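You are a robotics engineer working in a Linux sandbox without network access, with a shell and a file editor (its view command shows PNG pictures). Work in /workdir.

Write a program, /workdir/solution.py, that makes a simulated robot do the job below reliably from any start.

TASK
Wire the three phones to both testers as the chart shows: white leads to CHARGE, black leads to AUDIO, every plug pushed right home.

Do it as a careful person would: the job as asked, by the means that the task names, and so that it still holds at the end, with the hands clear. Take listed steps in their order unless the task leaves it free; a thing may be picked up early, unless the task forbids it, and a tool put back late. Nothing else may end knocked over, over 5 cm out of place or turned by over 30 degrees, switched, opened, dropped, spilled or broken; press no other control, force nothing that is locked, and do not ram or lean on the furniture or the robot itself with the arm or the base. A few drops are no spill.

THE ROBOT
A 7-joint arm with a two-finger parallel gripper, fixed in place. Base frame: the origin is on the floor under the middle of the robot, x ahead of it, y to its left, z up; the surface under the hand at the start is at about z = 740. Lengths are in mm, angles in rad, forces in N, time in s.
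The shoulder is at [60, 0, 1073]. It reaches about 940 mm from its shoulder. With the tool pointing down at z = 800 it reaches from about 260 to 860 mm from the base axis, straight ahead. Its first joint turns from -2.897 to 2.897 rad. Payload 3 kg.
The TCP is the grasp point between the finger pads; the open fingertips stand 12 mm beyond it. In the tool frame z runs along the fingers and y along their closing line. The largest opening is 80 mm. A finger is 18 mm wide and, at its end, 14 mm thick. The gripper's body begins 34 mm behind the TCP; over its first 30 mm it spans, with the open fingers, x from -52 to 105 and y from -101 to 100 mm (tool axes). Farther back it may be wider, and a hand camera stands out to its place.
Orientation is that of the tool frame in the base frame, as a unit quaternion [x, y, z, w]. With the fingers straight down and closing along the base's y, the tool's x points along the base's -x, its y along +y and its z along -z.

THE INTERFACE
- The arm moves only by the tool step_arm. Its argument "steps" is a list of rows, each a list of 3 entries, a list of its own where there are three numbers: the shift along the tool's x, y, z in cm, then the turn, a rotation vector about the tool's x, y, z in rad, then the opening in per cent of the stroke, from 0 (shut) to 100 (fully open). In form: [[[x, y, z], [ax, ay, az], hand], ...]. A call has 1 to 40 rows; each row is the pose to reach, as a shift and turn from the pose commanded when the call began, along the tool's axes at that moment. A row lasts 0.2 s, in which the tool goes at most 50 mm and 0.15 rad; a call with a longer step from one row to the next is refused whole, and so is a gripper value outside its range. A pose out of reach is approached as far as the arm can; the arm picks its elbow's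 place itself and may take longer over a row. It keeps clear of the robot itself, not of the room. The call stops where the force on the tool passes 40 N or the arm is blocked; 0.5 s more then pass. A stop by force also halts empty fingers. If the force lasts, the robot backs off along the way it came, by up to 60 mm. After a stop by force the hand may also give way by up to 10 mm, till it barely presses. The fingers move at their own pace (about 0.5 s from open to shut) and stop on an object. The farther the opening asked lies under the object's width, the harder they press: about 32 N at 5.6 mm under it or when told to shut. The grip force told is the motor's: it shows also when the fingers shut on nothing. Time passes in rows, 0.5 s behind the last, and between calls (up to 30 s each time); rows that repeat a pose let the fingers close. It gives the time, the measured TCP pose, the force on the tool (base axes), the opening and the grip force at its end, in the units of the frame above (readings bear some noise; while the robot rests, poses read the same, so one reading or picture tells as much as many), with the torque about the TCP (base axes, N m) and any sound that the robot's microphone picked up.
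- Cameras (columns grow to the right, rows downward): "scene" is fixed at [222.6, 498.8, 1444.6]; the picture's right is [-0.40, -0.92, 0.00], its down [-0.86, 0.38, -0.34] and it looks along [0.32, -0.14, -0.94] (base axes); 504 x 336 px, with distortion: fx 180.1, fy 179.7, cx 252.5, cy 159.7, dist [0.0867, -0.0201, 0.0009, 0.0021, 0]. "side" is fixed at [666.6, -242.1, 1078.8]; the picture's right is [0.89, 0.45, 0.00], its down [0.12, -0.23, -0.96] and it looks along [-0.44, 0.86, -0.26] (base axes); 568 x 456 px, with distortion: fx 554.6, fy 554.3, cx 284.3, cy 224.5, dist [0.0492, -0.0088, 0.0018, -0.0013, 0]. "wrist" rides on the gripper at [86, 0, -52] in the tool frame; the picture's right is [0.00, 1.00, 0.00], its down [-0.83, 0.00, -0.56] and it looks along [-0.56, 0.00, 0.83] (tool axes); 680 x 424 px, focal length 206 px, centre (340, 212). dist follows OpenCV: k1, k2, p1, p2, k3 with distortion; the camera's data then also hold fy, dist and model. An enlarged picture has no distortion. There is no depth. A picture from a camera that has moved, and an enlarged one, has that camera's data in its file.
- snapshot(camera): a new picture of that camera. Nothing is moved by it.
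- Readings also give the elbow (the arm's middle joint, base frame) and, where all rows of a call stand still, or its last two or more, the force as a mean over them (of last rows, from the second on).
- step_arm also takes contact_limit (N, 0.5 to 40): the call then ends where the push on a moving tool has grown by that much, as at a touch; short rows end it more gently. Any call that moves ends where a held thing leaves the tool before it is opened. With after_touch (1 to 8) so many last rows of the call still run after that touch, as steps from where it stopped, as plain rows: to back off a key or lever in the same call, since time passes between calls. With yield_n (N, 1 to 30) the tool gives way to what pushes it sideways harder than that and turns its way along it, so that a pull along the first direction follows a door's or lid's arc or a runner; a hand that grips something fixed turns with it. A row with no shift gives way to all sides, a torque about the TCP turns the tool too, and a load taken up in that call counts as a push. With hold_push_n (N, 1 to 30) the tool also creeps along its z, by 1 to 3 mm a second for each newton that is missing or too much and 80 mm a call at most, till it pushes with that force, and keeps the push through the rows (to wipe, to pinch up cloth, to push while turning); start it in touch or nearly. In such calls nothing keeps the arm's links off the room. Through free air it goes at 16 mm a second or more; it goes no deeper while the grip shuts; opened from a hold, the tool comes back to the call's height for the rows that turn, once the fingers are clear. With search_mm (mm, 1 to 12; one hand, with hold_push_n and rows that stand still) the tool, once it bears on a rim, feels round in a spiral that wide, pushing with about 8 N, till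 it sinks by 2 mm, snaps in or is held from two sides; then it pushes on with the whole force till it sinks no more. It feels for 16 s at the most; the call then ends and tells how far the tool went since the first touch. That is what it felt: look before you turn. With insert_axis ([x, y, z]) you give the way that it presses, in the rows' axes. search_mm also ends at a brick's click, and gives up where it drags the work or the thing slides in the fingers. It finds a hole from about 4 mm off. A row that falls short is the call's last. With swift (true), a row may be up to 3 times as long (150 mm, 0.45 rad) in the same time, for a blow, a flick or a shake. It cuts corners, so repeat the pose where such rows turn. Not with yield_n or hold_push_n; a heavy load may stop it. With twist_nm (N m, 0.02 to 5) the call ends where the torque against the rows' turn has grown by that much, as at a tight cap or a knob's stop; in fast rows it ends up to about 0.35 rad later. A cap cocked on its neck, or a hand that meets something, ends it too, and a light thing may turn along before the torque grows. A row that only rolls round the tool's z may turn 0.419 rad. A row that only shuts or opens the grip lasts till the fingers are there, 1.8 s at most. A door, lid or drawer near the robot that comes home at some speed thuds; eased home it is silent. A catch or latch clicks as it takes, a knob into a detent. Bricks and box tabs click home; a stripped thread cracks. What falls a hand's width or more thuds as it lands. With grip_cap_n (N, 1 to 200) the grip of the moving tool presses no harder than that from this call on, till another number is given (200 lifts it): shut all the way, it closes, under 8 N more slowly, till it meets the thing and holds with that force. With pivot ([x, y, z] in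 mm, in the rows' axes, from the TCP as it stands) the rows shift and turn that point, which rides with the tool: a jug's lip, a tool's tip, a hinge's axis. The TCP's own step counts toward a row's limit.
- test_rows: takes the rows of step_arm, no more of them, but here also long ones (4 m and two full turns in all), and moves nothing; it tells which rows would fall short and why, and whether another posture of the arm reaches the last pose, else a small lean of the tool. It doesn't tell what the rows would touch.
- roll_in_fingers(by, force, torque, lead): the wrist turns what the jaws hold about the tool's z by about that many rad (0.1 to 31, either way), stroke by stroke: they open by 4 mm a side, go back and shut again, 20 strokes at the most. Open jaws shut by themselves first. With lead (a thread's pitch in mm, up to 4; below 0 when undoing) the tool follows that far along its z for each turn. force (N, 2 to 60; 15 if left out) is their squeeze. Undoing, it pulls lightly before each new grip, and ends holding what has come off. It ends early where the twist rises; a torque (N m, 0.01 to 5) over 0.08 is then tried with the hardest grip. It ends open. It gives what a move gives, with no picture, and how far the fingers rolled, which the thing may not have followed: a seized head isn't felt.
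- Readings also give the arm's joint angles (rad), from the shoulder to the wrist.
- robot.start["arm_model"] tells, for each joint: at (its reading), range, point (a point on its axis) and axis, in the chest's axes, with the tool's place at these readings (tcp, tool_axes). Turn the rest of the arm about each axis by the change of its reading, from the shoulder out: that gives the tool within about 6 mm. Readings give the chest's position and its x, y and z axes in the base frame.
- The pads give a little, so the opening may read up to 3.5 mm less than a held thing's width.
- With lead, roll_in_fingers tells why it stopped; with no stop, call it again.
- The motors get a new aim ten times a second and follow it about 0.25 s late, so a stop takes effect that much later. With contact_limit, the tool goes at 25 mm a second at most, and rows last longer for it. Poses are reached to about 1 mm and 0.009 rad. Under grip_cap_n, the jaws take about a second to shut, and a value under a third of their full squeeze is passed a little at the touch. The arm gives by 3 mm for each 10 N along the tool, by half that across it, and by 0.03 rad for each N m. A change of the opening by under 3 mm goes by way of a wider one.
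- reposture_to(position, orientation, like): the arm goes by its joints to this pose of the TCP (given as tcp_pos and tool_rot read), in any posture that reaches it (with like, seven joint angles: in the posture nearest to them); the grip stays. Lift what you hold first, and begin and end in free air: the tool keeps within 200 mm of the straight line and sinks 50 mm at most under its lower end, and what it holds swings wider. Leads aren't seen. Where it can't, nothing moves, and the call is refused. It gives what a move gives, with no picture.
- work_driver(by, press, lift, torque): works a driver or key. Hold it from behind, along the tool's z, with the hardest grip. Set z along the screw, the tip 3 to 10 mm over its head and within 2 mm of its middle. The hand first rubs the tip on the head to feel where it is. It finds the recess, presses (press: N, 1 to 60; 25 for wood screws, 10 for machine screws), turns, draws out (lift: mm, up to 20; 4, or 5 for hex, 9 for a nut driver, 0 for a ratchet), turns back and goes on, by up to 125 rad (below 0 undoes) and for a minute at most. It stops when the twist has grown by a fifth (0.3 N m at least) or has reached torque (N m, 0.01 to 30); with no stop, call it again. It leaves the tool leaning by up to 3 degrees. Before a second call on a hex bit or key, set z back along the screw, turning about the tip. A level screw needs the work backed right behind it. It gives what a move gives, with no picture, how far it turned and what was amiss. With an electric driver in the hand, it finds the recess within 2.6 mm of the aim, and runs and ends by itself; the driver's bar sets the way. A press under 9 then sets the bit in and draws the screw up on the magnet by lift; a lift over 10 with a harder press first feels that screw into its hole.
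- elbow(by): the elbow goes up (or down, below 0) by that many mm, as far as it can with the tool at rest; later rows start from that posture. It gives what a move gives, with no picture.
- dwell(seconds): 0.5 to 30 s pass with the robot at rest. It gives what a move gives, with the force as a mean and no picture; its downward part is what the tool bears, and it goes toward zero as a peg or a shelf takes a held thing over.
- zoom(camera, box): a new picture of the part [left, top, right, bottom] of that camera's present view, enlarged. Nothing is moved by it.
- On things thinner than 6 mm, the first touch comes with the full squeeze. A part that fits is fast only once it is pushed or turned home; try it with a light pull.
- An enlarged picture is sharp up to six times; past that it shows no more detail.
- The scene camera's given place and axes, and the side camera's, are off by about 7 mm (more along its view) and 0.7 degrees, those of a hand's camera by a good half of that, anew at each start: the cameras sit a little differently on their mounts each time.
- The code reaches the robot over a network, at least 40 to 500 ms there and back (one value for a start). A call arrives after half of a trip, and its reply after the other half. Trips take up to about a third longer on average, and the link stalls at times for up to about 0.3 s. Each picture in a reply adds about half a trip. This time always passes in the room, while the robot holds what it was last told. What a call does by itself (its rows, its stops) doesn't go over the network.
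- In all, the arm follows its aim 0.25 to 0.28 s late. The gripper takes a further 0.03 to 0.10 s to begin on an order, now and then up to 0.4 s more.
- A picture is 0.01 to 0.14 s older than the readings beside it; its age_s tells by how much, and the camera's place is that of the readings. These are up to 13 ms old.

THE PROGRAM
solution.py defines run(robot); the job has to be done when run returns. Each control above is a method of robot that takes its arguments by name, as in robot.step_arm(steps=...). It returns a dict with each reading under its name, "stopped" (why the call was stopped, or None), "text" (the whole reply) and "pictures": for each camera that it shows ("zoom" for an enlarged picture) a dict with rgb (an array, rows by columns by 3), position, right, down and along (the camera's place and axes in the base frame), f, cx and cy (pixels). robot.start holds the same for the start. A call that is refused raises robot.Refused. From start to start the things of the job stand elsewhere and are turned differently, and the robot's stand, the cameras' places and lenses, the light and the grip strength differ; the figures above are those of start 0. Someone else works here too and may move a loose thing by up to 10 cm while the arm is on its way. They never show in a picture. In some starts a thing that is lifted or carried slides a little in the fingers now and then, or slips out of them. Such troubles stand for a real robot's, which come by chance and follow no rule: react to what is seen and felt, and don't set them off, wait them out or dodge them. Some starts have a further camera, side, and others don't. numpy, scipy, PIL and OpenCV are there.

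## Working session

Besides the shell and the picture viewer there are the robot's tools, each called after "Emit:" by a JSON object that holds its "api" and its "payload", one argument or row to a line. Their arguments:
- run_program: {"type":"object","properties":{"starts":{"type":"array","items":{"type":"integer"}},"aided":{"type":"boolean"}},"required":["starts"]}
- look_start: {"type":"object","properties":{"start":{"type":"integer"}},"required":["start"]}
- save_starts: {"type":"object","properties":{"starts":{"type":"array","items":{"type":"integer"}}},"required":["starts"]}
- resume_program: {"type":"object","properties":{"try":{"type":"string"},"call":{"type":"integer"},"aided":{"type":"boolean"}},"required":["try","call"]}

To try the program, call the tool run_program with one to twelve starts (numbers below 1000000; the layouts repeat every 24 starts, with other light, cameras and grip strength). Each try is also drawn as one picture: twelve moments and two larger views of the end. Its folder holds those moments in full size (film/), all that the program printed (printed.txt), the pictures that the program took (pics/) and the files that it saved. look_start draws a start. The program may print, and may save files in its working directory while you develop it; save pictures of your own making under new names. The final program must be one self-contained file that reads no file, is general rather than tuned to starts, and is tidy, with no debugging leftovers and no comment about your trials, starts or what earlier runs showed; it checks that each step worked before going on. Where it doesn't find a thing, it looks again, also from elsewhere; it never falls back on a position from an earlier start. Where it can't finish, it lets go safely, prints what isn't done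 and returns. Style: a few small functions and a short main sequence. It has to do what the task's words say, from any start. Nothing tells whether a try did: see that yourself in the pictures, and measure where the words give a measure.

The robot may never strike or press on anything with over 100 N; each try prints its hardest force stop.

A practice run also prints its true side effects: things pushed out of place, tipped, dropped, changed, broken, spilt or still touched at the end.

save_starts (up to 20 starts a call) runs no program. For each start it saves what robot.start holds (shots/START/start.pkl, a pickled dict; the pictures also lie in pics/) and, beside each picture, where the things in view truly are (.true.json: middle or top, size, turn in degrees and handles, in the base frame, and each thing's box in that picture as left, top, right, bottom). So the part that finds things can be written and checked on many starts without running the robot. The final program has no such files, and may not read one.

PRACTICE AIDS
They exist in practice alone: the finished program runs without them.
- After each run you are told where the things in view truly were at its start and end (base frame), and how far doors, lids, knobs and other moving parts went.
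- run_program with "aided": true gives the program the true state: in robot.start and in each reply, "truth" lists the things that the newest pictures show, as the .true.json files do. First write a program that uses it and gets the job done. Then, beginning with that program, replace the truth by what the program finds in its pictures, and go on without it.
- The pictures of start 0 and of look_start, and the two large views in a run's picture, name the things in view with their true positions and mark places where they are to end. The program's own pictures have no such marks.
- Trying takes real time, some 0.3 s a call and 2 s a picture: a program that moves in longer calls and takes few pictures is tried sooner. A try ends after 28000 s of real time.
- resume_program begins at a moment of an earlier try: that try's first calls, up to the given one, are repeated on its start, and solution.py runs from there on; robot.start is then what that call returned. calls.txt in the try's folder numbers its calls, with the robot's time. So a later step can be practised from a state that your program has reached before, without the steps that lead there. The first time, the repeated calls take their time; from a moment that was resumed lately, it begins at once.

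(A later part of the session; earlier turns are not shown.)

View /tmp/a.png

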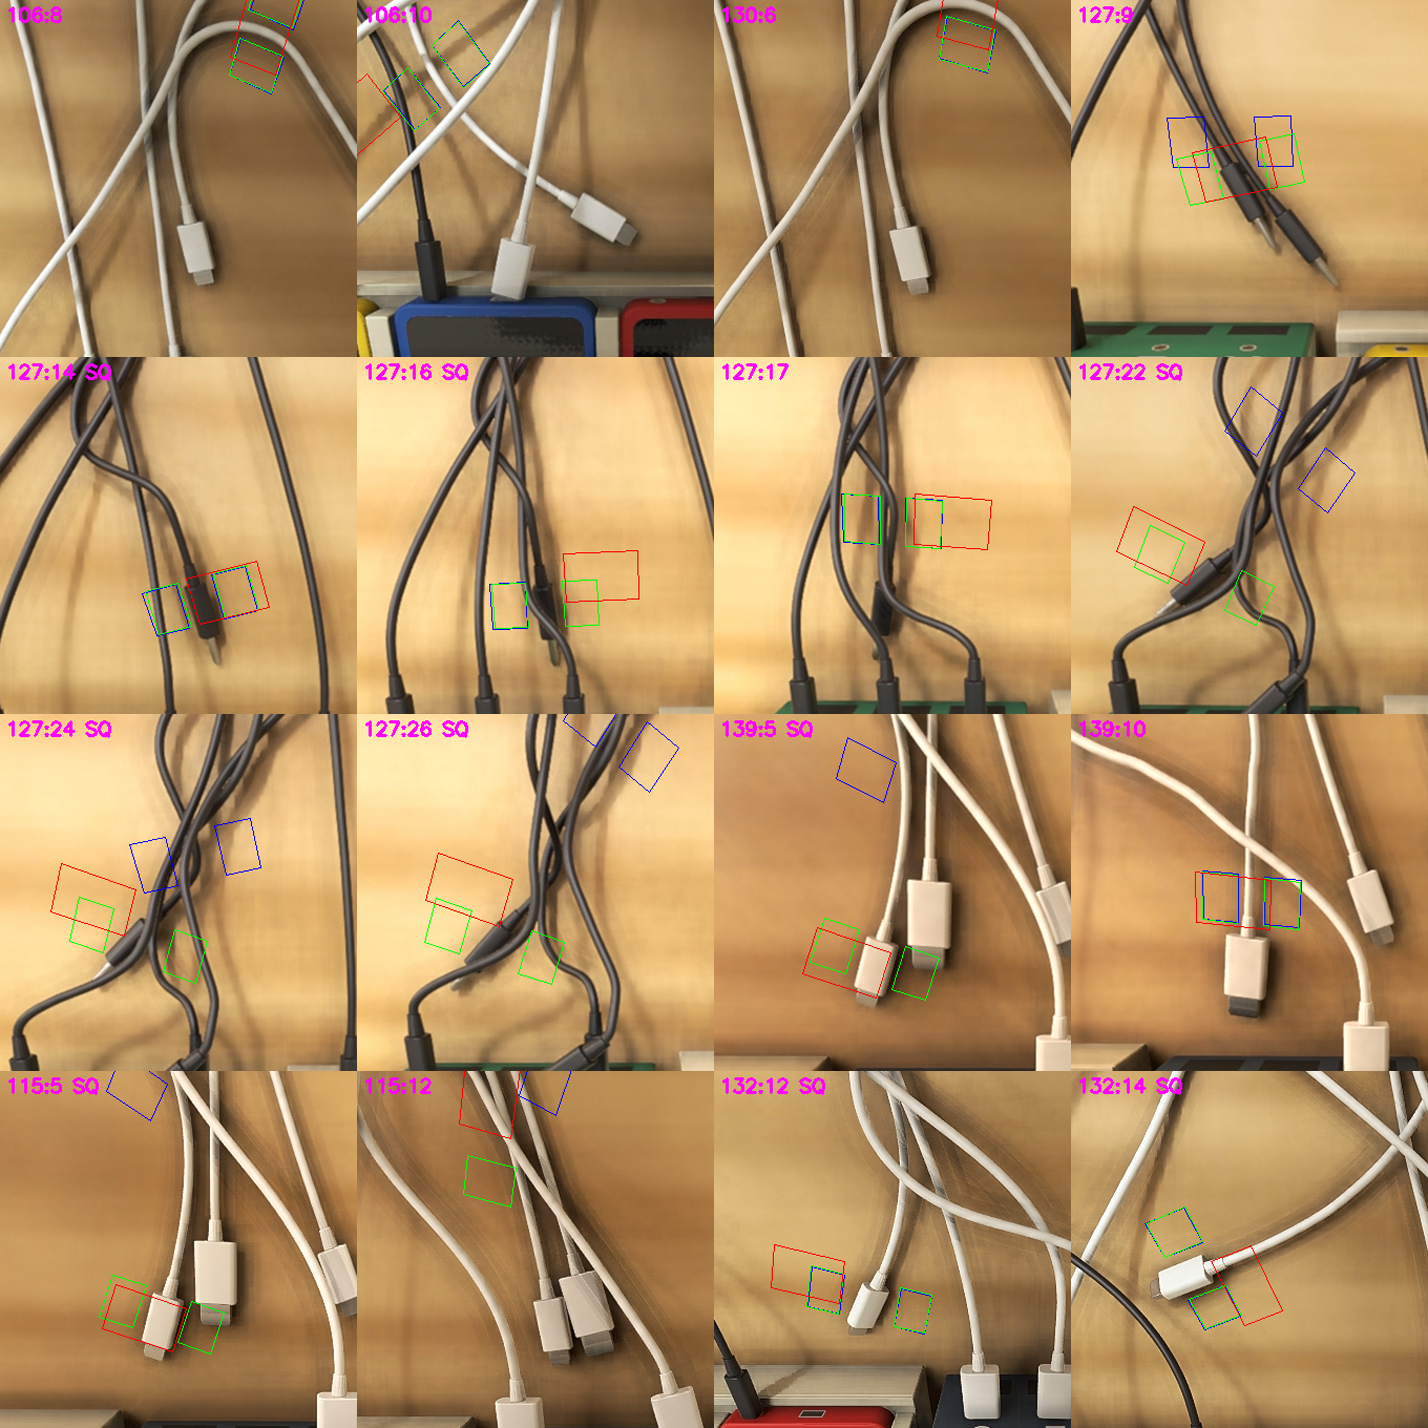

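```bash
cd /workdir; wc -l src/*.py; cat build.sh; cat src/00_head.py src/10_hand.py
```

```text
  104 src/00_head.py
  166 src/10_hand.py
  187 src/20_rig.py
  241 src/30_leads.py
  162 src/40_plan.py
  344 src/50_work.py
   93 src/60_main.py
   41 src/dev_common.py
    6 src/dev_force.py
   15 src/dev_gather.py
   58 src/dev_log.py
    9 src/dev_resume.py
 1426 total
#!/bin/bash
# usage: build.sh [dev part ...]
cd /workdir
extra=""; for p in "$@"; do extra="$extra src/$p.py"; done
cat src/[0-9]*.py $extra > solution.py && python -c "import solution"
"""Wire three phones to the CHARGE and AUDIO testers as the chart shows.

All work is done in the rig's frame: the origin lies on the bench under the middle of the row of
sockets, x runs into the sockets, y to the left and z up. Lengths are in mm, angles in rad.
"""
import functools
import itertools
from collections import namedtuple
from dataclasses import dataclass, replace

import cv2
import numpy as np
from scipy import ndimage
from scipy.optimize import least_squares
from scipy.spatial.transform import Rotation

X, Y, Z = np.eye(3)
BENCH_HEIGHT, BENCH_FRONT = 740.0, -305.0
MAX_STEPS = 90

# The rig's build.
SOCKET_HEIGHT = 35.0
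TESTER_Y, TESTER_PITCH, PHONE_PITCH = 198.0, 32.0, 86.0
CHARGE = [("wide", TESTER_Y + k * TESTER_PITCH) for k in (1, 0, -1)]
AUDIO = [("jack", -TESTER_Y + k * TESTER_PITCH) for k in (1, 0, -1)]
PHONE_USB = [("slim", k * PHONE_PITCH + 3) for k in (1, 0, -1)]
PHONE_JACK = [("jack", k * PHONE_PITCH - 24) for k in (1, 0, -1)]
SOCKETS = CHARGE + PHONE_USB + PHONE_JACK + AUDIO
SOCKET_RIM = {"wide": (15.0, 7.0), "slim": (11.0, 5.0), "jack": (6.0, 6.0)}
CHART_FOOT, CHART_LEAN, CHART_COLUMN = 154.0, 0.38, 130.5
RIG_BOXES = np.array([[(0, 145, 0), (116, 251, 70)], [(0, -251, 0), (116, -145, 70)],
                      [(-4, -145, 0), (160, 145, 30)], [(0, -145, 0), (160, 145, 44)],
                      [(33, -145, 0), (46, 145, 54)], [(150, -185, 0), (260, 185, 270)]], float)

# The leads' build: a plug's body (length, width, height), its metal tip's length and its colour.
Build = namedtuple("Build", "length width height tip colour")
BUILDS = {"wide": Build(24, 16, 8, 9, "white"), "slim": Build(21, 12, 6, 7, "white"),
          "jack": Build(22, 8, 8, 14, "black")}
BOOT, CABLE_LENGTH, CABLE_WIDTH, TRACE_STEP = 8.0, 430.0, 3.3, 5.0

# The hand's outline in the tool frame, and the room it keeps out of besides the rig.
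HAND_BOXES = [((-22, -102, -64), (22, 102, -34)), ((-53, -17, -70), (-20, 17, -38)),
              ((66, -18, -70), (106, 18, -32)), ((-9, -30, -34), (9, 30, 12))]
OFF_LIMITS = np.array([[(50, 430, 0), (400, 900, 400)], [(50, -900, 0), (400, -430, 400)]], float)
FINGERTIP, FINGER_THICKNESS = 12.5, 14.0
SOFT_GRIP, FULL_GRIP = 6.0, 200.0
GRIP_BACK, GRIP_PLAY, HOVER, CARRY_HEIGHT, DRAW_HEIGHT = 14.0, 3.5, 10.0, 72.0, 390.0

# The hand camera in the tool frame, near enough to aim a zoom.
CAMERA_PLACE = np.array([86.0, 0, -52])
CAMERA_AXES = np.array([[0, 1, 0], [-0.827, 0, -0.563], [-0.563, 0, 0.827]]).T
PICTURE, FOCAL = np.array([680, 424]), 206.0


class Trouble(Exception):
    """A step did not work."""


def unit(v):
    return v / max(np.linalg.norm(v), 1e-9)


def ramp(v, low, high):
    return np.clip((v - low) / (high - low), 0, 1)


def wrap(angle):
    return (angle + np.pi) % (2 * np.pi) - np.pi


def turn(axis, angle):
    return Rotation.from_rotvec(np.multiply(axis, angle)).as_matrix()


def tool_axes(heading=0.0, lean=0.0):
    """Fingers down, the camera behind them facing `heading`; `lean` tips the fingers forward."""
    return turn(Z, heading) @ turn(Y, np.pi - lean)


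def span(half, step):
    """Even steps from about -half through 0 to half."""
    return step * np.arange(-round(half / step), round(half / step) + 1)


def grid(xs, ys, zs):
    return np.stack(np.meshgrid(xs, ys, zs), -1).reshape(-1, 3).astype(float)


def towards(heading):
    return np.stack([np.cos(heading), np.sin(heading)], -1)


def lifted(point, z):
    return np.array([point[0], point[1], z], float)


def bearing_of(v):
    return np.arctan2(v[1], v[0])


def mouth(socket):
    return np.array([0, socket[1], SOCKET_HEIGHT])


# ---------------------------------------------------------------- arm and camera

class View:
    """A picture of the hand camera, placed in the hand's working frame."""

    def __init__(self, picture, hand):
        self.picture, self.rgb = picture, picture["rgb"]
        self.f, self.centre = picture["f"], np.array([picture["cx"], picture["cy"]])
        self.place(hand.mount, hand.origin, hand.axes)

    def place(self, mount, origin, axes):
        told = np.array([self.picture[k] for k in ("right", "down", "along")]).T
        self.eye = (self.picture["position"] + told @ mount[:3] - origin) @ axes
        self.axes = axes.T @ told @ Rotation.from_rotvec(mount[3:]).as_matrix()
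        return self

    def project(self, points):
        seen = (np.asarray(points) - self.eye) @ self.axes
        return self.centre + self.f * seen[..., :2] / np.maximum(seen[..., 2:], 1e-3)

    def shows(self, points, margin=0):
        pixels = self.project(points)
        return ((pixels >= margin) & (pixels <= PICTURE - 1 - margin)).all(-1)

    def sample(self, points, image=None, border=cv2.BORDER_REPLICATE):
        """The picture's (or image's) values at a 2-D array of points."""
        pixels = np.clip(self.project(points), -9, 9999).astype(np.float32)
        image = self.rgb if image is None else image
        return cv2.remap(image, pixels, None, cv2.INTER_LINEAR, borderMode=border)


def sheet(origin, across, down, us, vs):
    """Points on a plane, as rows by columns by 3."""
    return origin + np.asarray(us)[None, :, None] * across + np.asarray(vs)[:, None, None] * down


class Hand:
    """Moves the tool to poses in a working frame and takes pictures there."""

    def __init__(self, robot):
        self.robot, self.reading = robot, robot.start
        self.origin, self.axes, self.mount = np.zeros(3), np.eye(3), np.zeros(6)
        self.shoulder = np.add(robot.start["chest position"], robot.start["arm_model"]["point"][0])
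        self.opening, self.heard = self.gap, set()
        self.aim = self.pos, self.rot
        self.outline = np.vstack([grid(*(np.linspace(a, b, 2 + int((b - a) / 20)) for a, b in zip(*box)))
                                  for box in HAND_BOXES])

    def set_frame(self, origin, yaw):
        pos, rot = self.origin + self.axes @ self.aim[0], self.axes @ self.aim[1]
        shoulder = self.origin + self.axes @ self.shoulder
        self.origin, self.axes = np.array(origin, float), turn(Z, yaw)
        self.aim = (pos - self.origin) @ self.axes, self.axes.T @ rot
        self.shoulder = (shoulder - self.origin) @ self.axes

    @property
    def pos(self):
        return (self.reading["tcp_pos"] - self.origin) @ self.axes

    @property
    def rot(self):
        return self.axes.T @ Rotation.from_quat(self.reading["tool_rot"]).as_matrix()

    @property
    def force(self):
        return np.array(self.reading.get("mean force", self.reading["force"])) @ self.axes

    @property
    def gap(self):
        return self.reading["finger_gap"]

    def reaches(self, pos, rot):
        """Whether the pose leaves the elbow a useful bend."""
        to_wrist = pos - 207 * rot[:, 2] - self.shoulder
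        along = to_wrist @ rot[:, 2]
        return np.hypot(np.linalg.norm(to_wrist - along * rot[:, 2]) - 88, along) < 692

    def can(self, pos, rot, seated=()):
        """Whether the pose is in reach, and clear of the rig and of the plugs in the seated sockets."""
        plugs = [[(-30, y - 6, 0), (0, y + 6, SOCKET_HEIGHT + 5)] for _, y in seated]
        points, boxes = (pos + self.outline @ rot.T)[:, None], np.array([*RIG_BOXES, *OFF_LIMITS, *plugs])
        wrist_turn = bearing_of(-rot[:, 0]) - bearing_of(pos - self.shoulder)
        return (self.reaches(pos, rot) and abs(wrist_turn) < 2.65
                and not ((points > boxes[:, 0] - 5) & (points < boxes[:, 1] + [5, 5, 2])).all(-1).any())

    def go(self, *poses, opening=None, step=40.0, rest=0, **options):
        """Go through poses (a position, or a position and axes). False if the arm was stopped."""
        self.opening = self.opening if opening is None else opening
        path = [self.aim]
        for pose in poses or [self.aim]:
            pos, rot = pose if isinstance(pose, tuple) else (pose, path[-1][1])
            start, start_rot = path[-1]
            shift, spin = pos - start, Rotation.from_matrix(start_rot.T @ rot).as_rotvec()
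            n = int(np.ceil(max(np.linalg.norm(shift) / step, np.linalg.norm(spin) / 0.13, 1)))
            path += [(start + shift * k / n, start_rot @ turn(spin, k / n)) for k in range(1, n + 1)]
        path = path[1:] + path[-1:] * rest
        return all(self.run_rows(path[i:i + 20], options) for i in range(0, len(path), 20))

    def run_rows(self, path, options):
        start, start_rot = self.aim
        rows = [[((pos - start) @ start_rot / 10).tolist(),
                 Rotation.from_matrix(start_rot.T @ rot).as_rotvec().tolist(),
                 float(np.clip(self.opening / 0.8, 0, 100))] for pos, rot in path]
        self.reading = self.robot.step_arm(steps=rows, **options)
        self.heard.update(sound for sound in ("snap", "pop") if sound in self.reading["text"])
        self.aim = path[-1]
        if self.reading["stopped"] or np.linalg.norm(self.aim[0] - self.pos) > 10:
            way = unit(path[-1][0] - start)
            on_line = start + way * ((self.pos - start) @ way)
            straight = np.linalg.norm(on_line - self.pos) < 3 and np.allclose(start_rot, path[-1][1], atol=0.01)
            self.aim = (on_line, start_rot) if straight else (self.pos, self.rot)
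            return False
        return True

    def move(self, *poses, **options):
        """Like go, through free air, where a stop is a fault."""
        if not self.go(*poses, **options):
            raise Trouble(f"the arm fell short ({self.reading['stopped']})")

    def settle(self, within=0.7):
        """Take out most of what is left of the arm's error."""
        pos, rot = self.aim
        for share in (0.85, 0.6, 0.5):
            if np.linalg.norm(pos - self.pos) < within and np.allclose(rot, self.rot, atol=0.012):
                break
            self.aim = pos + share * (self.pos - pos), self.rot
            self.move((pos, rot), rest=2)

    def rise(self, height):
        if self.aim[0][2] < height:
            self.go(lifted(self.aim[0], height))

    def travel(self, pos, rot, opening):
        """Go to a pose high in the air, by the joints if the straight way fails or twists the arm."""
        self.rise(100)
        arrived = self.go((pos, rot), opening=opening, rest=2)
        if opening == 0 and self.gap > 1.2:
            self.go(opening=60, rest=5)
        joints = self.reading["joint angles"]
        if arrived and max(abs(joints[2]), abs(joints[4])) < 1.3:
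            return
        self.rise(200)
        place, axes = self.origin + self.axes @ pos, self.axes @ rot
        bearing = bearing_of(place)
        like = [bearing, 0.2, 0, 2.2, 0, 0.8, wrap(bearing - np.arctan2(-axes[0, 1], axes[1, 1]))]
        try:
            self.reading = self.robot.reposture_to(position=place.tolist(), like=[float(a) for a in like],
                                                   orientation=Rotation.from_matrix(axes).as_quat().tolist())
        except self.robot.Refused:
            pass
        self.aim = self.pos, self.rot
        self.move((pos, rot), rest=2)

    def look(self, target=None, zoom=1.0, box=None):
        """A picture, enlarged round a point or to a box."""
        if target is not None:
            seen = ((target - self.pos) @ self.rot - CAMERA_PLACE) @ CAMERA_AXES
            half = PICTURE / 2 / zoom
            middle = np.clip(PICTURE / 2 + FOCAL * seen[:2] / seen[2], half, PICTURE - half)
            box = [*(middle - half), *(middle + half)]
        if box is None:
            return View(self.robot.snapshot(camera="wrist")["pictures"]["wrist"], self)
        reply = self.robot.zoom(camera="wrist", box=[int(round(v)) for v in box])
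        return View(reply["pictures"]["zoom"], self)
```

```bash
cd /workdir; cat src/20_rig.py src/30_leads.py
```

```text
# ---------------------------------------------------------------- the rig and its chart

def colours(rgb):
    r, g, b = cv2.split(cv2.GaussianBlur(rgb, (0, 0), 0.8).astype(np.float32) + 6)
    return {"green": ramp(g / np.maximum(r, b), 1.05, 1.25),
            "navy": ramp(b / r, 0.7, 0.85) * ramp(g / b, 1.25, 1.1) * ramp(g, 140, 100),
            "phone": ramp(r / g, 2.0, 2.6) * ramp(b / g, 0.6, 0.8) + ramp(b / r, 1.3, 1.7)
                     + ramp(g / b, 2.4, 3.2) * ramp(g / r, 0.68, 0.76),
            "wood": ramp(r / b, 1.5, 1.9) * ramp(r / g, 2.0, 1.8) * ramp(r / g, 1.1, 1.2)}


def match_rig(view, xs, ys, yaws, z):
    """(score, origin, yaw) of the rig's pose whose coloured parts fit the view best."""
    maps = colours(view.rgb)
    tester = np.vstack([grid([4, 33, 70, 112], [-48, 48], [70]), grid([75, 112], [0], [70]),
                        grid([0], [-48, 48], [6, 45]), grid([0], [0], [26])])
    phone = np.vstack([grid([0], [-25, -12, 14], [38]), grid([86, 104], [-18, 18], [43])])
    marks = [("green", tester - TESTER_Y * Y, 0.35), ("navy", tester + TESTER_Y * Y, 0.2),
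             ("phone", np.vstack([phone + k * PHONE_PITCH * Y for k in (-1, 0, 1)]), 0.35),
             ("wood", grid([-15], np.arange(-240, 241, 60), [0]), 0.1)]
    origins, found = grid(xs, ys, [z]), []
    for yaw in yaws:
        score = np.prod([(0.02 + view.sample(origins[:, None] + points @ turn(Z, yaw).T, maps[name],
                                             cv2.BORDER_CONSTANT).mean(1)) ** weight
                         for name, points, weight in marks], axis=0)
        found.append((score.max(), origins[score.argmax()], yaw))
    return max(found, key=lambda f: f[0])


def locate_rig(view, z):
    wide = np.arange(-480, 481, 12)
    facing = bearing_of(view.axes[:, 2])
    x, y, _ = view.eye + turn(Z, facing) @ (330 * X)
    _, (x, y, _), yaw = match_rig(view, x + wide, y + wide, facing + np.radians(np.arange(-70, 71, 5)), z)
    near = np.arange(-21, 22, 3)
    return match_rig(view, x + near, y + near, yaw + np.radians(np.arange(-5, 5.1, 0.5)), z)


def swing_to(hand, bearing, radius, height):
    """Go on an arc round the robot, facing outward."""
    now = bearing_of(hand.pos - hand.shoulder)
    arc = [np.array([hand.shoulder[0] + radius * np.cos(a), hand.shoulder[1] + radius * np.sin(a), height])
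           for a in np.linspace(now, bearing, 2 + int(abs(bearing - now) / 0.3))]
    hand.go(*arc[:-1], (arc[-1], tool_axes(bearing)), opening=80, rest=2)


def find_rig(hand):
    """Set the hand's frame on the rig, roughly: look from before it until the estimate settles."""
    first = bearing_of(hand.pos - hand.shoulder)
    for bearing in (0.6 * first, 0.0, 0.8, -0.8, 1.5, -1.5):
        swing_to(hand, bearing, 420, BENCH_HEIGHT + 320)
        score, origin, yaw = locate_rig(hand.look(), BENCH_HEIGHT)
        for _ in range(4):
            if score < 0.25:
                break
            hand.set_frame(origin, yaw)
            hand.go((np.array([-130.0, 0, 260]), tool_axes(0, 0.15)), rest=2)
            score, shift, more = locate_rig(hand.look(), 0)
            origin, yaw = hand.origin + hand.axes @ shift, yaw + more
            if score > 0.5 and np.linalg.norm(shift) < 25 and abs(more) < 0.08:
                hand.set_frame(origin, yaw)
                return
        hand.set_frame(np.zeros(3), 0)
    raise Trouble("the rig was not found")


def peak(scores, row, col):
    """The place of a maximum, to a fraction of a cell."""
    def offset(a, b, c):
        return 0.5 * (a - c) / min(a - 2 * b + c, -1e-9)
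    if not (0 < row < scores.shape[0] - 1 and 0 < col < scores.shape[1] - 1):
        return np.array([row, col], float)
    return np.array([row + offset(*scores[row - 1:row + 2, col]), col + offset(*scores[row, col - 1:col + 2])])


def spot_sockets(view, reach, cell=0.2):
    """[(socket, pixel)] of the pale socket rims, sought up to `reach` from where they should be."""
    pale, scores = view.rgb.min(2).astype(np.float32), {}
    for socket in SOCKETS:
        if view.shows(mouth(socket), 25):
            w, h = np.divide(SOCKET_RIM[socket[0]], 2)
            u, v = np.meshgrid(span(w + 1.2, cell), span(h + 1.2, cell))
            out = np.hypot(u, v) - w if socket[0] == "jack" else np.maximum(abs(u) - w, abs(v) - h)
            rim = np.exp(-((out + 0.3) / 0.45) ** 2).astype(np.float32)
            face = view.sample(sheet(mouth(socket), Y, Z, span(u.max() + reach, cell), span(v.max() + reach, cell)), pale)
            scores[socket] = cv2.matchTemplate(face, rim, cv2.TM_CCOEFF_NORMED)
    if not scores:
        return []
    together = sum(ndimage.maximum_filter(s, 7).clip(0) ** 2 for s in scores.values())
    row, col = np.unravel_index(ndimage.gaussian_filter(together, 2).argmax(), together.shape)
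    rows, cols = np.indices(together.shape)
    found = []
    for socket, score in scores.items():
        best = np.unravel_index(np.where(np.hypot(rows - row, cols - col) < 9, score, -1).argmax(), score.shape)
        if score[best] > 0.55:
            dz, dy = (peak(score, *best) - score.shape[0] // 2) * cell
            found.append((socket, view.project(mouth(socket) + dy * Y + dz * Z)))
    return found


def fit_rig(hand, views, reach):
    """Fit the rig's pose and the camera's mount to the sockets in the views; the errors in mm."""
    spots = [spot_sockets(view, reach) for view in views]
    origin, yaw = hand.origin, bearing_of(hand.axes[:, 0])

    def errors(p):
        out = []
        for view, found in zip(views, spots):
            view.place(p[3:], origin + lifted(p, 0), turn(Z, yaw + p[2]))
            out += [(view.project(mouth(s)) - pixel) * np.linalg.norm(mouth(s) - view.eye) / view.f
                    for s, pixel in found]
        return np.concatenate(out + [p[3:6] * 0.01, p[6:] * 8])

    fit = least_squares(errors, np.r_[np.zeros(3), hand.mount], loss="cauchy", f_scale=reach / 10,
                        x_scale=[1, 1, 0.005, 1, 1, 1, 0.005, 0.005, 0.005])
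    hand.mount = fit.x[3:]
    hand.set_frame(origin + lifted(fit.x, 0), yaw + fit.x[2])
    return np.linalg.norm(errors(fit.x)[:-6].reshape(-1, 2), axis=1)


def calibrate(hand):
    """Find the rig exactly, and the camera's true mount with it; gives the views taken."""
    views = []
    for extra in (0, 15, 30):
        for y, heading, lean, back, up in ((198, 0, 0.3, 70, 50), (190, 0.6, 0.1, 75, 55), (50, -0.5, -0.1, 65, 70),
                                           (-50, 0.55, -0.15, 65, 70), (-190, -0.55, 0, 75, 55), (-198, 0, 0.25, 70, 50)):
            target = np.array([0, y, SOCKET_HEIGHT])
            pos = target + turn(Z, heading) @ [-back - extra, 0, up + extra]
            hand.go((pos, tool_axes(heading, lean)), opening=80, rest=3)
            views.append(hand.look(target, 3))
        for reach in (14, 7, 4, 2):
            errors = fit_rig(hand, views, reach)
        if (errors < 0.4).sum() >= max(15, 0.75 * len(errors)):
            return views
    raise Trouble("the sockets could not be measured")


def glyph(view, points):
    """The pale character in the middle of a patch, cut out and brought to one size."""
    patch = view.sample(points, view.rgb.min(2))
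    _, ink = cv2.threshold(patch, 0, 1, cv2.THRESH_BINARY | cv2.THRESH_OTSU)
    count, labels, stats, middles = cv2.connectedComponentsWithStats(ink)
    off_middle = np.linalg.norm(middles - np.divide(ink.shape[::-1], 2), axis=1) / ink.shape[0]
    k = max(range(1, count), key=lambda i: stats[i, 4] * (off_middle[i] < 0.25), default=0)
    left, top, w, h, _ = stats[k]
    cut = cv2.resize((labels == k)[top:top + h, left:left + w].astype(np.float32), (24, 32))
    cut = cv2.GaussianBlur(cut, (0, 0), 1.2).ravel()
    return unit(cut - cut.mean())


def best_order(scores):
    """For each row of a square table its column, and how clearly that beats the next best order."""
    ranked = sorted((sum(scores[i][j] for i, j in enumerate(order)), order)
                    for order in itertools.permutations(range(len(scores))))
    return ranked[-1][1], ranked[-1][0] - ranked[-2][0]


def read_chart(hand, views):
    """The six links, each a pair (tester socket, phone socket)."""
    def label(socket):
        at = mouth(socket) + 14.5 * Z
        view = max((v for v in views if v.shows(at, 45)), key=lambda v: unit(at - v.eye)[0])
        return glyph(view, sheet(at, -Y, -Z, np.arange(-10, 10, 0.2), np.arange(-8, 8, 0.2)))

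    up = turn(Y, CHART_LEAN) @ Z
    board = sheet(CHART_FOOT * X, -Y, up, np.arange(-70, 71), np.arange(260, 50, -1))
    for back, height in ((160, 230), (190, 210), (130, 260)):
        hand.travel(np.array([-back, 0.0, height]), tool_axes(0, 0.25), 80)
        view = hand.look(np.array([130, 0, 95]), 2.4)
        r, g, b = cv2.split(view.rgb.astype(np.float32))
        tints = [(r - g).clip(0), (b - r).clip(0), (g - b).clip(0)]
        cells = [cv2.blur(view.sample(board, tint), (96, 36)) for tint in tints]
        rows = [board[np.unravel_index(cell.argmax(), cell.shape)] for cell in cells]
        phones, sure = best_order([[view.sample(sheet([0, y, 38], Y, Z, [-32, -18, -12, 12, 22], [-2, 0, 2]), tint).mean() / 50
                                    for _, y in PHONE_USB] for tint in tints])
        links = []
        for side, tester, phone in ((1, CHARGE, PHONE_USB), (-1, AUDIO, PHONE_JACK)):
            printed = [glyph(view, sheet(row + side * CHART_COLUMN * Y, -Y, -up, np.arange(-20, 20, 0.4),
                                         np.arange(-17, 17, 0.4))) for row in rows]
            order, margin = best_order(np.array(printed) @ np.array([label(s) for s in tester]).T)
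            links += [(tester[i], phone[j]) for i, j in zip(order, phones)]
            sure = min(sure, margin)
        if sure > 0.2 and np.diff(sorted(row[2] for row in rows)).min() > 25:
            return links
    raise Trouble("the chart could not be read")


# ---------------------------------------------------------------- plugs and cables

@dataclass(eq=False)
class Plug:
    """A loose plug: its body's front, where it points, its middle's height, and how well it was seen."""
    kind: str
    front: np.ndarray
    heading: float
    z: float = 3.5
    score: float = 0.0

    def behind(self, distance):
        return self.front - distance * towards(self.heading)

    @property
    def grip(self):
        return self.behind(GRIP_BACK)

    @property
    def root(self):
        return self.behind(BUILDS[self.kind].length + BOOT)

    @property
    def rise(self):
        """How far it clearly lies above the bench. Its shadow makes a black plug seem higher than a white one."""
        build = BUILDS[self.kind]
        seen = self.z - build.height / 2 - (1.5 if build.colour == "black" else -0.5)
        return seen if seen > 1.6 else 0.0

    def overlaps(self, other):
        along, across = turn(Z, -self.heading)[:2, :2] @ (other.behind(11) - self.behind(11))
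        return abs(along) < 18 and abs(across) < 0.8 * BUILDS[self.kind].width

    def moved(self, other):
        """How far this pose is from another's, in mm."""
        return np.linalg.norm(self.front - other.front) + 30 * abs(wrap(self.heading - other.heading))


class TopView:
    """Maps of how white and how black things stand out from the bench, on a level plane."""

    def __init__(self, low, high, cell, z=3.5):
        self.low, self.cell, self.z = np.array(low, float), cell, z
        self.size = tuple(int(n) for n in (high - self.low) / cell)
        self.maps = {name: np.zeros(self.size[::-1], np.float32) for name in ("white", "black", "seen")}
        self.maps["eye"] = np.zeros((*self.size[::-1], 3), np.float32)

    def flatten(self, view):
        """The view laid on the plane, and where that shows the bench rather than the rig."""
        corners = np.float32([(0, 0), (1, 0), (1, 1), (0, 1)]) * 50
        seen = np.float32([*view.eye[:2] + 100 * view.axes[:2, 2] - self.low]) / self.cell + corners
        pixels = view.project(np.c_[self.low + seen * self.cell, [self.z] * 4])
        warp = cv2.getPerspectiveTransform(np.float32(pixels), np.float32(seen))
        shown = cv2.warpPerspective(np.ones(view.rgb.shape[:2], np.uint8), warp, self.size, flags=cv2.INTER_NEAREST)
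        for low, high in RIG_BOXES + [[-1.5], [1.5]]:
            box = grid(*zip(low, high))
            box[:, 2] = box[:, 2].clip(0, view.eye[2] - 30)
            hidden = view.eye + (box - view.eye) * (view.eye[2] - self.z) / (view.eye[2] - box[:, 2:])
            cv2.fillConvexPoly(shown, cv2.convexHull(np.int32((hidden[:, :2] - self.low) / self.cell)), 0)
        return cv2.warpPerspective(view.rgb, warp, self.size, borderMode=cv2.BORDER_REPLICATE), shown > 0

    def add(self, view, afresh=False):
        """Fill in what this view shows; what earlier ones showed stays, unless it is to be drawn afresh."""
        rgb, shown = self.flatten(view)
        skip = round(3 / self.cell)
        nearest = ndimage.distance_transform_edt(~shown[::skip, ::skip], return_distances=False, return_indices=True)
        mirrored = [np.clip(2 * n - i, 0, len(i.swapaxes(0, k)) - 1) for k, (n, i) in enumerate(zip(nearest, np.indices(nearest.shape[1:])))]
        ground = cv2.resize(cv2.medianBlur(rgb[::skip, ::skip][tuple(mirrored)], 21), self.size)
        new = shown & (afresh | (self.maps["seen"] == 0))
        r, _, b = ((rgb[new] + 4.0) / (ground[new] + 4.0)).T
        self.maps["white"][new] = ramp(b, 1.1, 1.6) * ramp(b / r, 1.1, 1.35)
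        self.maps["black"][new] = ramp(r / np.sqrt(b / r), 0.6, 0.36) * ramp(b / r, 0.98, 1.2)
        self.maps["eye"][new | (self.maps["seen"] == 0)] = view.eye
        self.maps["seen"][new] = 1
        return self.derive()

    def derive(self):
        """From the colour maps: where the bench is taken, and where a cable of each colour may run."""
        self.maps["taken"] = np.float32(np.maximum(self.maps["white"], self.maps["black"]) > 0.6)
        for colour, other, full in (("white", "black", 0.65), ("black", "white", 0.55)):
            cable = ramp(cv2.GaussianBlur(self.maps[colour], (0, 0), 1.3 / self.cell), 0, full)
            unknown = np.maximum(1 - self.maps["seen"], cv2.dilate(self.maps[other], None))
            self.maps[colour + " way"] = np.maximum(3 * cable, 2.3 * unknown)
        return self

    def at(self, name, points):
        """The values of a map at an array of points."""
        cells = ((points - self.low) / self.cell).astype(np.float32)
        rows = np.resize(cells, (cells.size // 2000 + 1, 1000, 2))
        return cv2.remap(self.maps[name], rows, None, cv2.INTER_LINEAR).ravel()[:cells.size // 2].reshape(cells.shape[:-1])

    def eye(self, point):
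        """From where the map was seen at a point."""
        column, row = np.clip((point - self.low) / self.cell, 0, np.subtract(self.size, 1)).astype(int)
        return self.maps["eye"][row, column]

    def flat(self, points, eye):
        """Where points in space show on the map."""
        rays = points - eye
        return eye[:2] + rays[..., :2] * (self.z - eye[2]) / rays[..., 2:]

    def draw(self, name, points, width, value):
        cells = np.int32((np.asarray(points) - self.low) / self.cell)
        cv2.polylines(self.maps[name], [cells], False, value, int(width / self.cell))


def stereo(views, middle, z):
    """From two views side by side: a map of what lies at height z, and of what hangs in the "air" over it."""
    tops = [TopView(middle - 120, middle + 120, 0.5, z).add(view) for view in views]
    left, right = (top.maps for top in tops)
    disc = cv2.getStructuringElement(cv2.MORPH_ELLIPSE, (5, 5))
    filled = [np.max([m["white"], m["black"], 1 - m["seen"]], axis=0) for m in (left, right)]
    lying = np.minimum(*(cv2.dilate(f, disc) for f in filled))
    hanging = [m["taken"] * (cv2.dilate(lying * m["seen"], disc) < 0.5) for m in (left, right)]
    near = tops[0]

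    def layer(view, image, height):
        scale = (view.eye[2] - z) / (view.eye[2] - height)
        warp = np.c_[scale * np.eye(2), (1 - scale) * (view.eye[:2] - near.low) / near.cell]
        return cv2.warpAffine(image, warp, near.size, flags=cv2.WARP_INVERSE_MAP)

    near.maps = {name: np.minimum(np.minimum(*filled), np.maximum(left[name], right[name])) for name in ("white", "black")}
    near.maps["seen"] = np.maximum(left["seen"], right["seen"])
    near.maps["air"] = np.max([np.minimum(*map(layer, views, images, [height] * 2))
                               for images in ((hanging[0], right["taken"]), (left["taken"], hanging[1]))
                               for height in np.arange(z + 8, max(z + 20, 44), 2)], axis=0)
    near.derive().maps["taken"] = np.float32(lying * np.maximum(left["taken"], right["taken"]) > 0.6)
    return near


def plug_scores(top, kind, middles, headings, margin):
    """How well a plug's upper face fits at each pose: filled `margin` inside it, empty that far outside."""
    build, eye = BUILDS[kind], top.eye(middles[0, :2])
    ahead, left = (np.c_[towards(headings + angle), 0 * headings] for angle in (0, np.pi / 2))
    face = 0 if kind == "jack" else 0.4 * build.height

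    def mean(us, vs, up=face):
        u, v = (a.reshape(-1, 1, 1) for a in np.meshgrid(us, vs))
        return top.at(build.colour, top.flat(middles + up * Z + u * ahead + v * left, eye)).mean(0)

    def outside(us, vs):
        return np.minimum(mean(us, vs), mean(us, vs, face - 0.7 * build.height))

    end, half, both = build.length / 2, build.width / 2, np.array([-1, 1])
    along, across = np.linspace(3 - end, end - 3, 6), (half - 1.5) * both
    body = mean(along, [margin - half, 0, half - margin])
    sides = (outside(along, [-half - margin]) + outside(along, [half + margin])) / 2
    nose = mean([end - margin], [*across, 0]) - outside([end + margin, end + 3.5], (half - 0.5) * both)
    tail = mean([margin - end], across) - outside([-end - margin, -end - 5], max(half - 1.5, 4.2) * both)
    stub = mean(-end - np.array([2, 6, 10, 14, 18]), [0], 0)
    beyond = mean(end + build.tip + np.array([2, 5, 8]), 1.5 * both)
    return np.sqrt(stub) * body * (0.45 * (body - sides) + 0.3 * nose + 0.25 * tail - 0.2 * beyond).clip(0)


def fit_plug(tops, plug, margin, shifts, turns, rises=(0,), eye=None):
    """The best pose on a grid of changes; rises go along the line of sight from `eye`."""
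    half, middle = BUILDS[plug.kind].length / 2, lifted(plug.behind(BUILDS[plug.kind].length / 2), plug.z)
    sight = Z if eye is None else (eye - middle) / (eye[2] - plug.z)
    dx, dy, dh, dz = (a.ravel() for a in np.meshgrid(shifts, shifts, turns, rises))
    middles, headings = middle + np.c_[dx, dy, 0 * dz] + dz[:, None] * sight, plug.heading + dh
    scores = np.mean([plug_scores(top, plug.kind, middles, headings, margin) for top in tops], axis=0)
    k = scores.argmax()
    front = middles[k, :2] + half * towards(headings[k])
    return Plug(plug.kind, front, wrap(headings[k]), middles[k, 2], scores[k])


def trace(top, colour, start, heading, length, beam=600):
    """Smooth ways along a cable: for each step their (points, headings, costs, parents)."""
    changes = np.array([0, 0.012, -0.012, 0.035, -0.035, 0.08, -0.08, 0.2, -0.2])
    offsets = grid([-1.5, 0, 1.5], [0], [-0.12, -0.06, 0, 0.06, 0.12])
    points = start + offsets[:, :1] * towards(heading + np.pi / 2)
    headings, costs, bends = heading + offsets[:, 2], np.zeros(15), np.zeros(15)
    steps = [(points, headings, costs, np.zeros(15, int))]
    for _ in range(int(length / TRACE_STEP)):
        parent, change = (a.ravel() for a in np.meshgrid(np.arange(len(points)), changes))
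        jolt = change / (0.012 + 0.25 * abs(bends[parent]))
        bends = (bends[parent] + change).clip(-0.6, 0.6)
        points = points[parent] + TRACE_STEP * towards(headings[parent] + bends / 2)
        headings = headings[parent] + bends
        costs = costs[parent] + 3 - top.at(colour + " way", points) + np.log1p(jolt ** 2 / 4) + 2 * bends ** 2
        keep = costs.argsort()
        keep = keep[costs[keep] < costs[keep[0]] + 45]
        cells = np.round(np.c_[points, headings / 0.04, bends / 0.04][keep]) @ [1e9, 1e6, 1e3, 1]
        keep = keep[np.sort(np.unique(cells, return_index=True)[1])]
        areas = np.round(np.c_[points / 6, headings / 0.4][keep]) @ [1e6, 1e3, 1]
        by_area = np.argsort(areas, kind="stable")
        rank = np.arange(len(keep)) - np.searchsorted(areas[by_area], areas[by_area])
        keep = keep[np.sort(by_area[rank < 20])[:beam]]
        points, headings, costs, bends = points[keep], headings[keep], costs[keep], bends[keep]
        steps.append((points, headings, costs, parent[keep]))
    return steps


def cable_of(top, plug, length):
    """Points along the first stretch of a plug's cable, and its headings there toward the plug."""
    way, index = [], 0
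    for points, _, _, parents in trace(top, BUILDS[plug.kind].colour, plug.root, plug.heading + np.pi, length, 100)[::-1]:
        way.insert(0, points[index])
        index = parents[index]
    return np.array(way), bearing_of(-np.gradient(way, axis=0).T)


def find_plugs(top, colour):
    """The plugs of a colour on the bench. Where a cable seems to run on from its nose, a plug is less likely."""
    mass = cv2.GaussianBlur(top.maps[colour], (0, 0), 3.5 / top.cell)
    lumps = top.low + np.argwhere((mass == ndimage.maximum_filter(mass, 7)) & (mass > 0.5))[:, ::-1] * top.cell
    found = []
    for lump, (kind, build) in itertools.product(lumps[lumps[:, 0] > BENCH_FRONT - 15], BUILDS.items()):
        if build.colour == colour:
            plug = fit_plug([top], Plug(kind, lump + [build.length / 2, 0], 0.0), 1.8, span(6, 2), span(np.pi, 0.15))
            found.append(fit_plug([top], plug, 1.4, span(3, 0.75), span(0.12, 0.04)))
    plugs = []
    for plug in sorted(found, key=lambda p: -p.score):
        if plug.score > 0.33 and not any(p.overlaps(plug) for p in plugs):
            ring = plug.front + np.array([5, 7, 9, 11])[:, None, None] * towards(plug.heading + span(1.4, 0.1))
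            runs_on = np.maximum(top.at(colour, ring), 1 - top.at("seen", ring)).max(1).min()
            plugs.append(replace(plug, score=plug.score * (1 - runs_on / 4)))
    return plugs


def join_costs(top, plug, ends):
    """For each end (its root and heading on the map), how poorly a cable leads there from the plug."""
    steps = trace(top, BUILDS[plug.kind].colour, plug.root, plug.heading + np.pi, CABLE_LENGTH + 70)
    return [min((costs + (np.linalg.norm(points - root, axis=1) - 3).clip(0) / 2 + 5 * abs(wrap(headings - heading))).min()
                + ((n * TRACE_STEP - CABLE_LENGTH) / 25) ** 2
                for n, (points, headings, costs, _) in enumerate(steps) if n * TRACE_STEP > CABLE_LENGTH - 90)
            for root, heading in ends]


def patch(points, heading, us, vs):
    """For each point a grid round it, `us` along the heading and `vs` across."""
    u, v = (a.reshape(-1, 1) for a in np.meshgrid(us, vs))
    return np.asarray(points)[..., None, :] + u * towards(heading) + v * towards(heading + np.pi / 2)


def clutter(top, point, heading, width, name="taken"):
    """The area of things (mm²) where the fingers come down beside something that wide."""
    across = width / 2 + np.arange(2.5, GRIP_PLAY + FINGER_THICKNESS + 1)
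    return top.at(name, patch(point, heading, span(10, 1), np.r_[across, -across])).sum()
```

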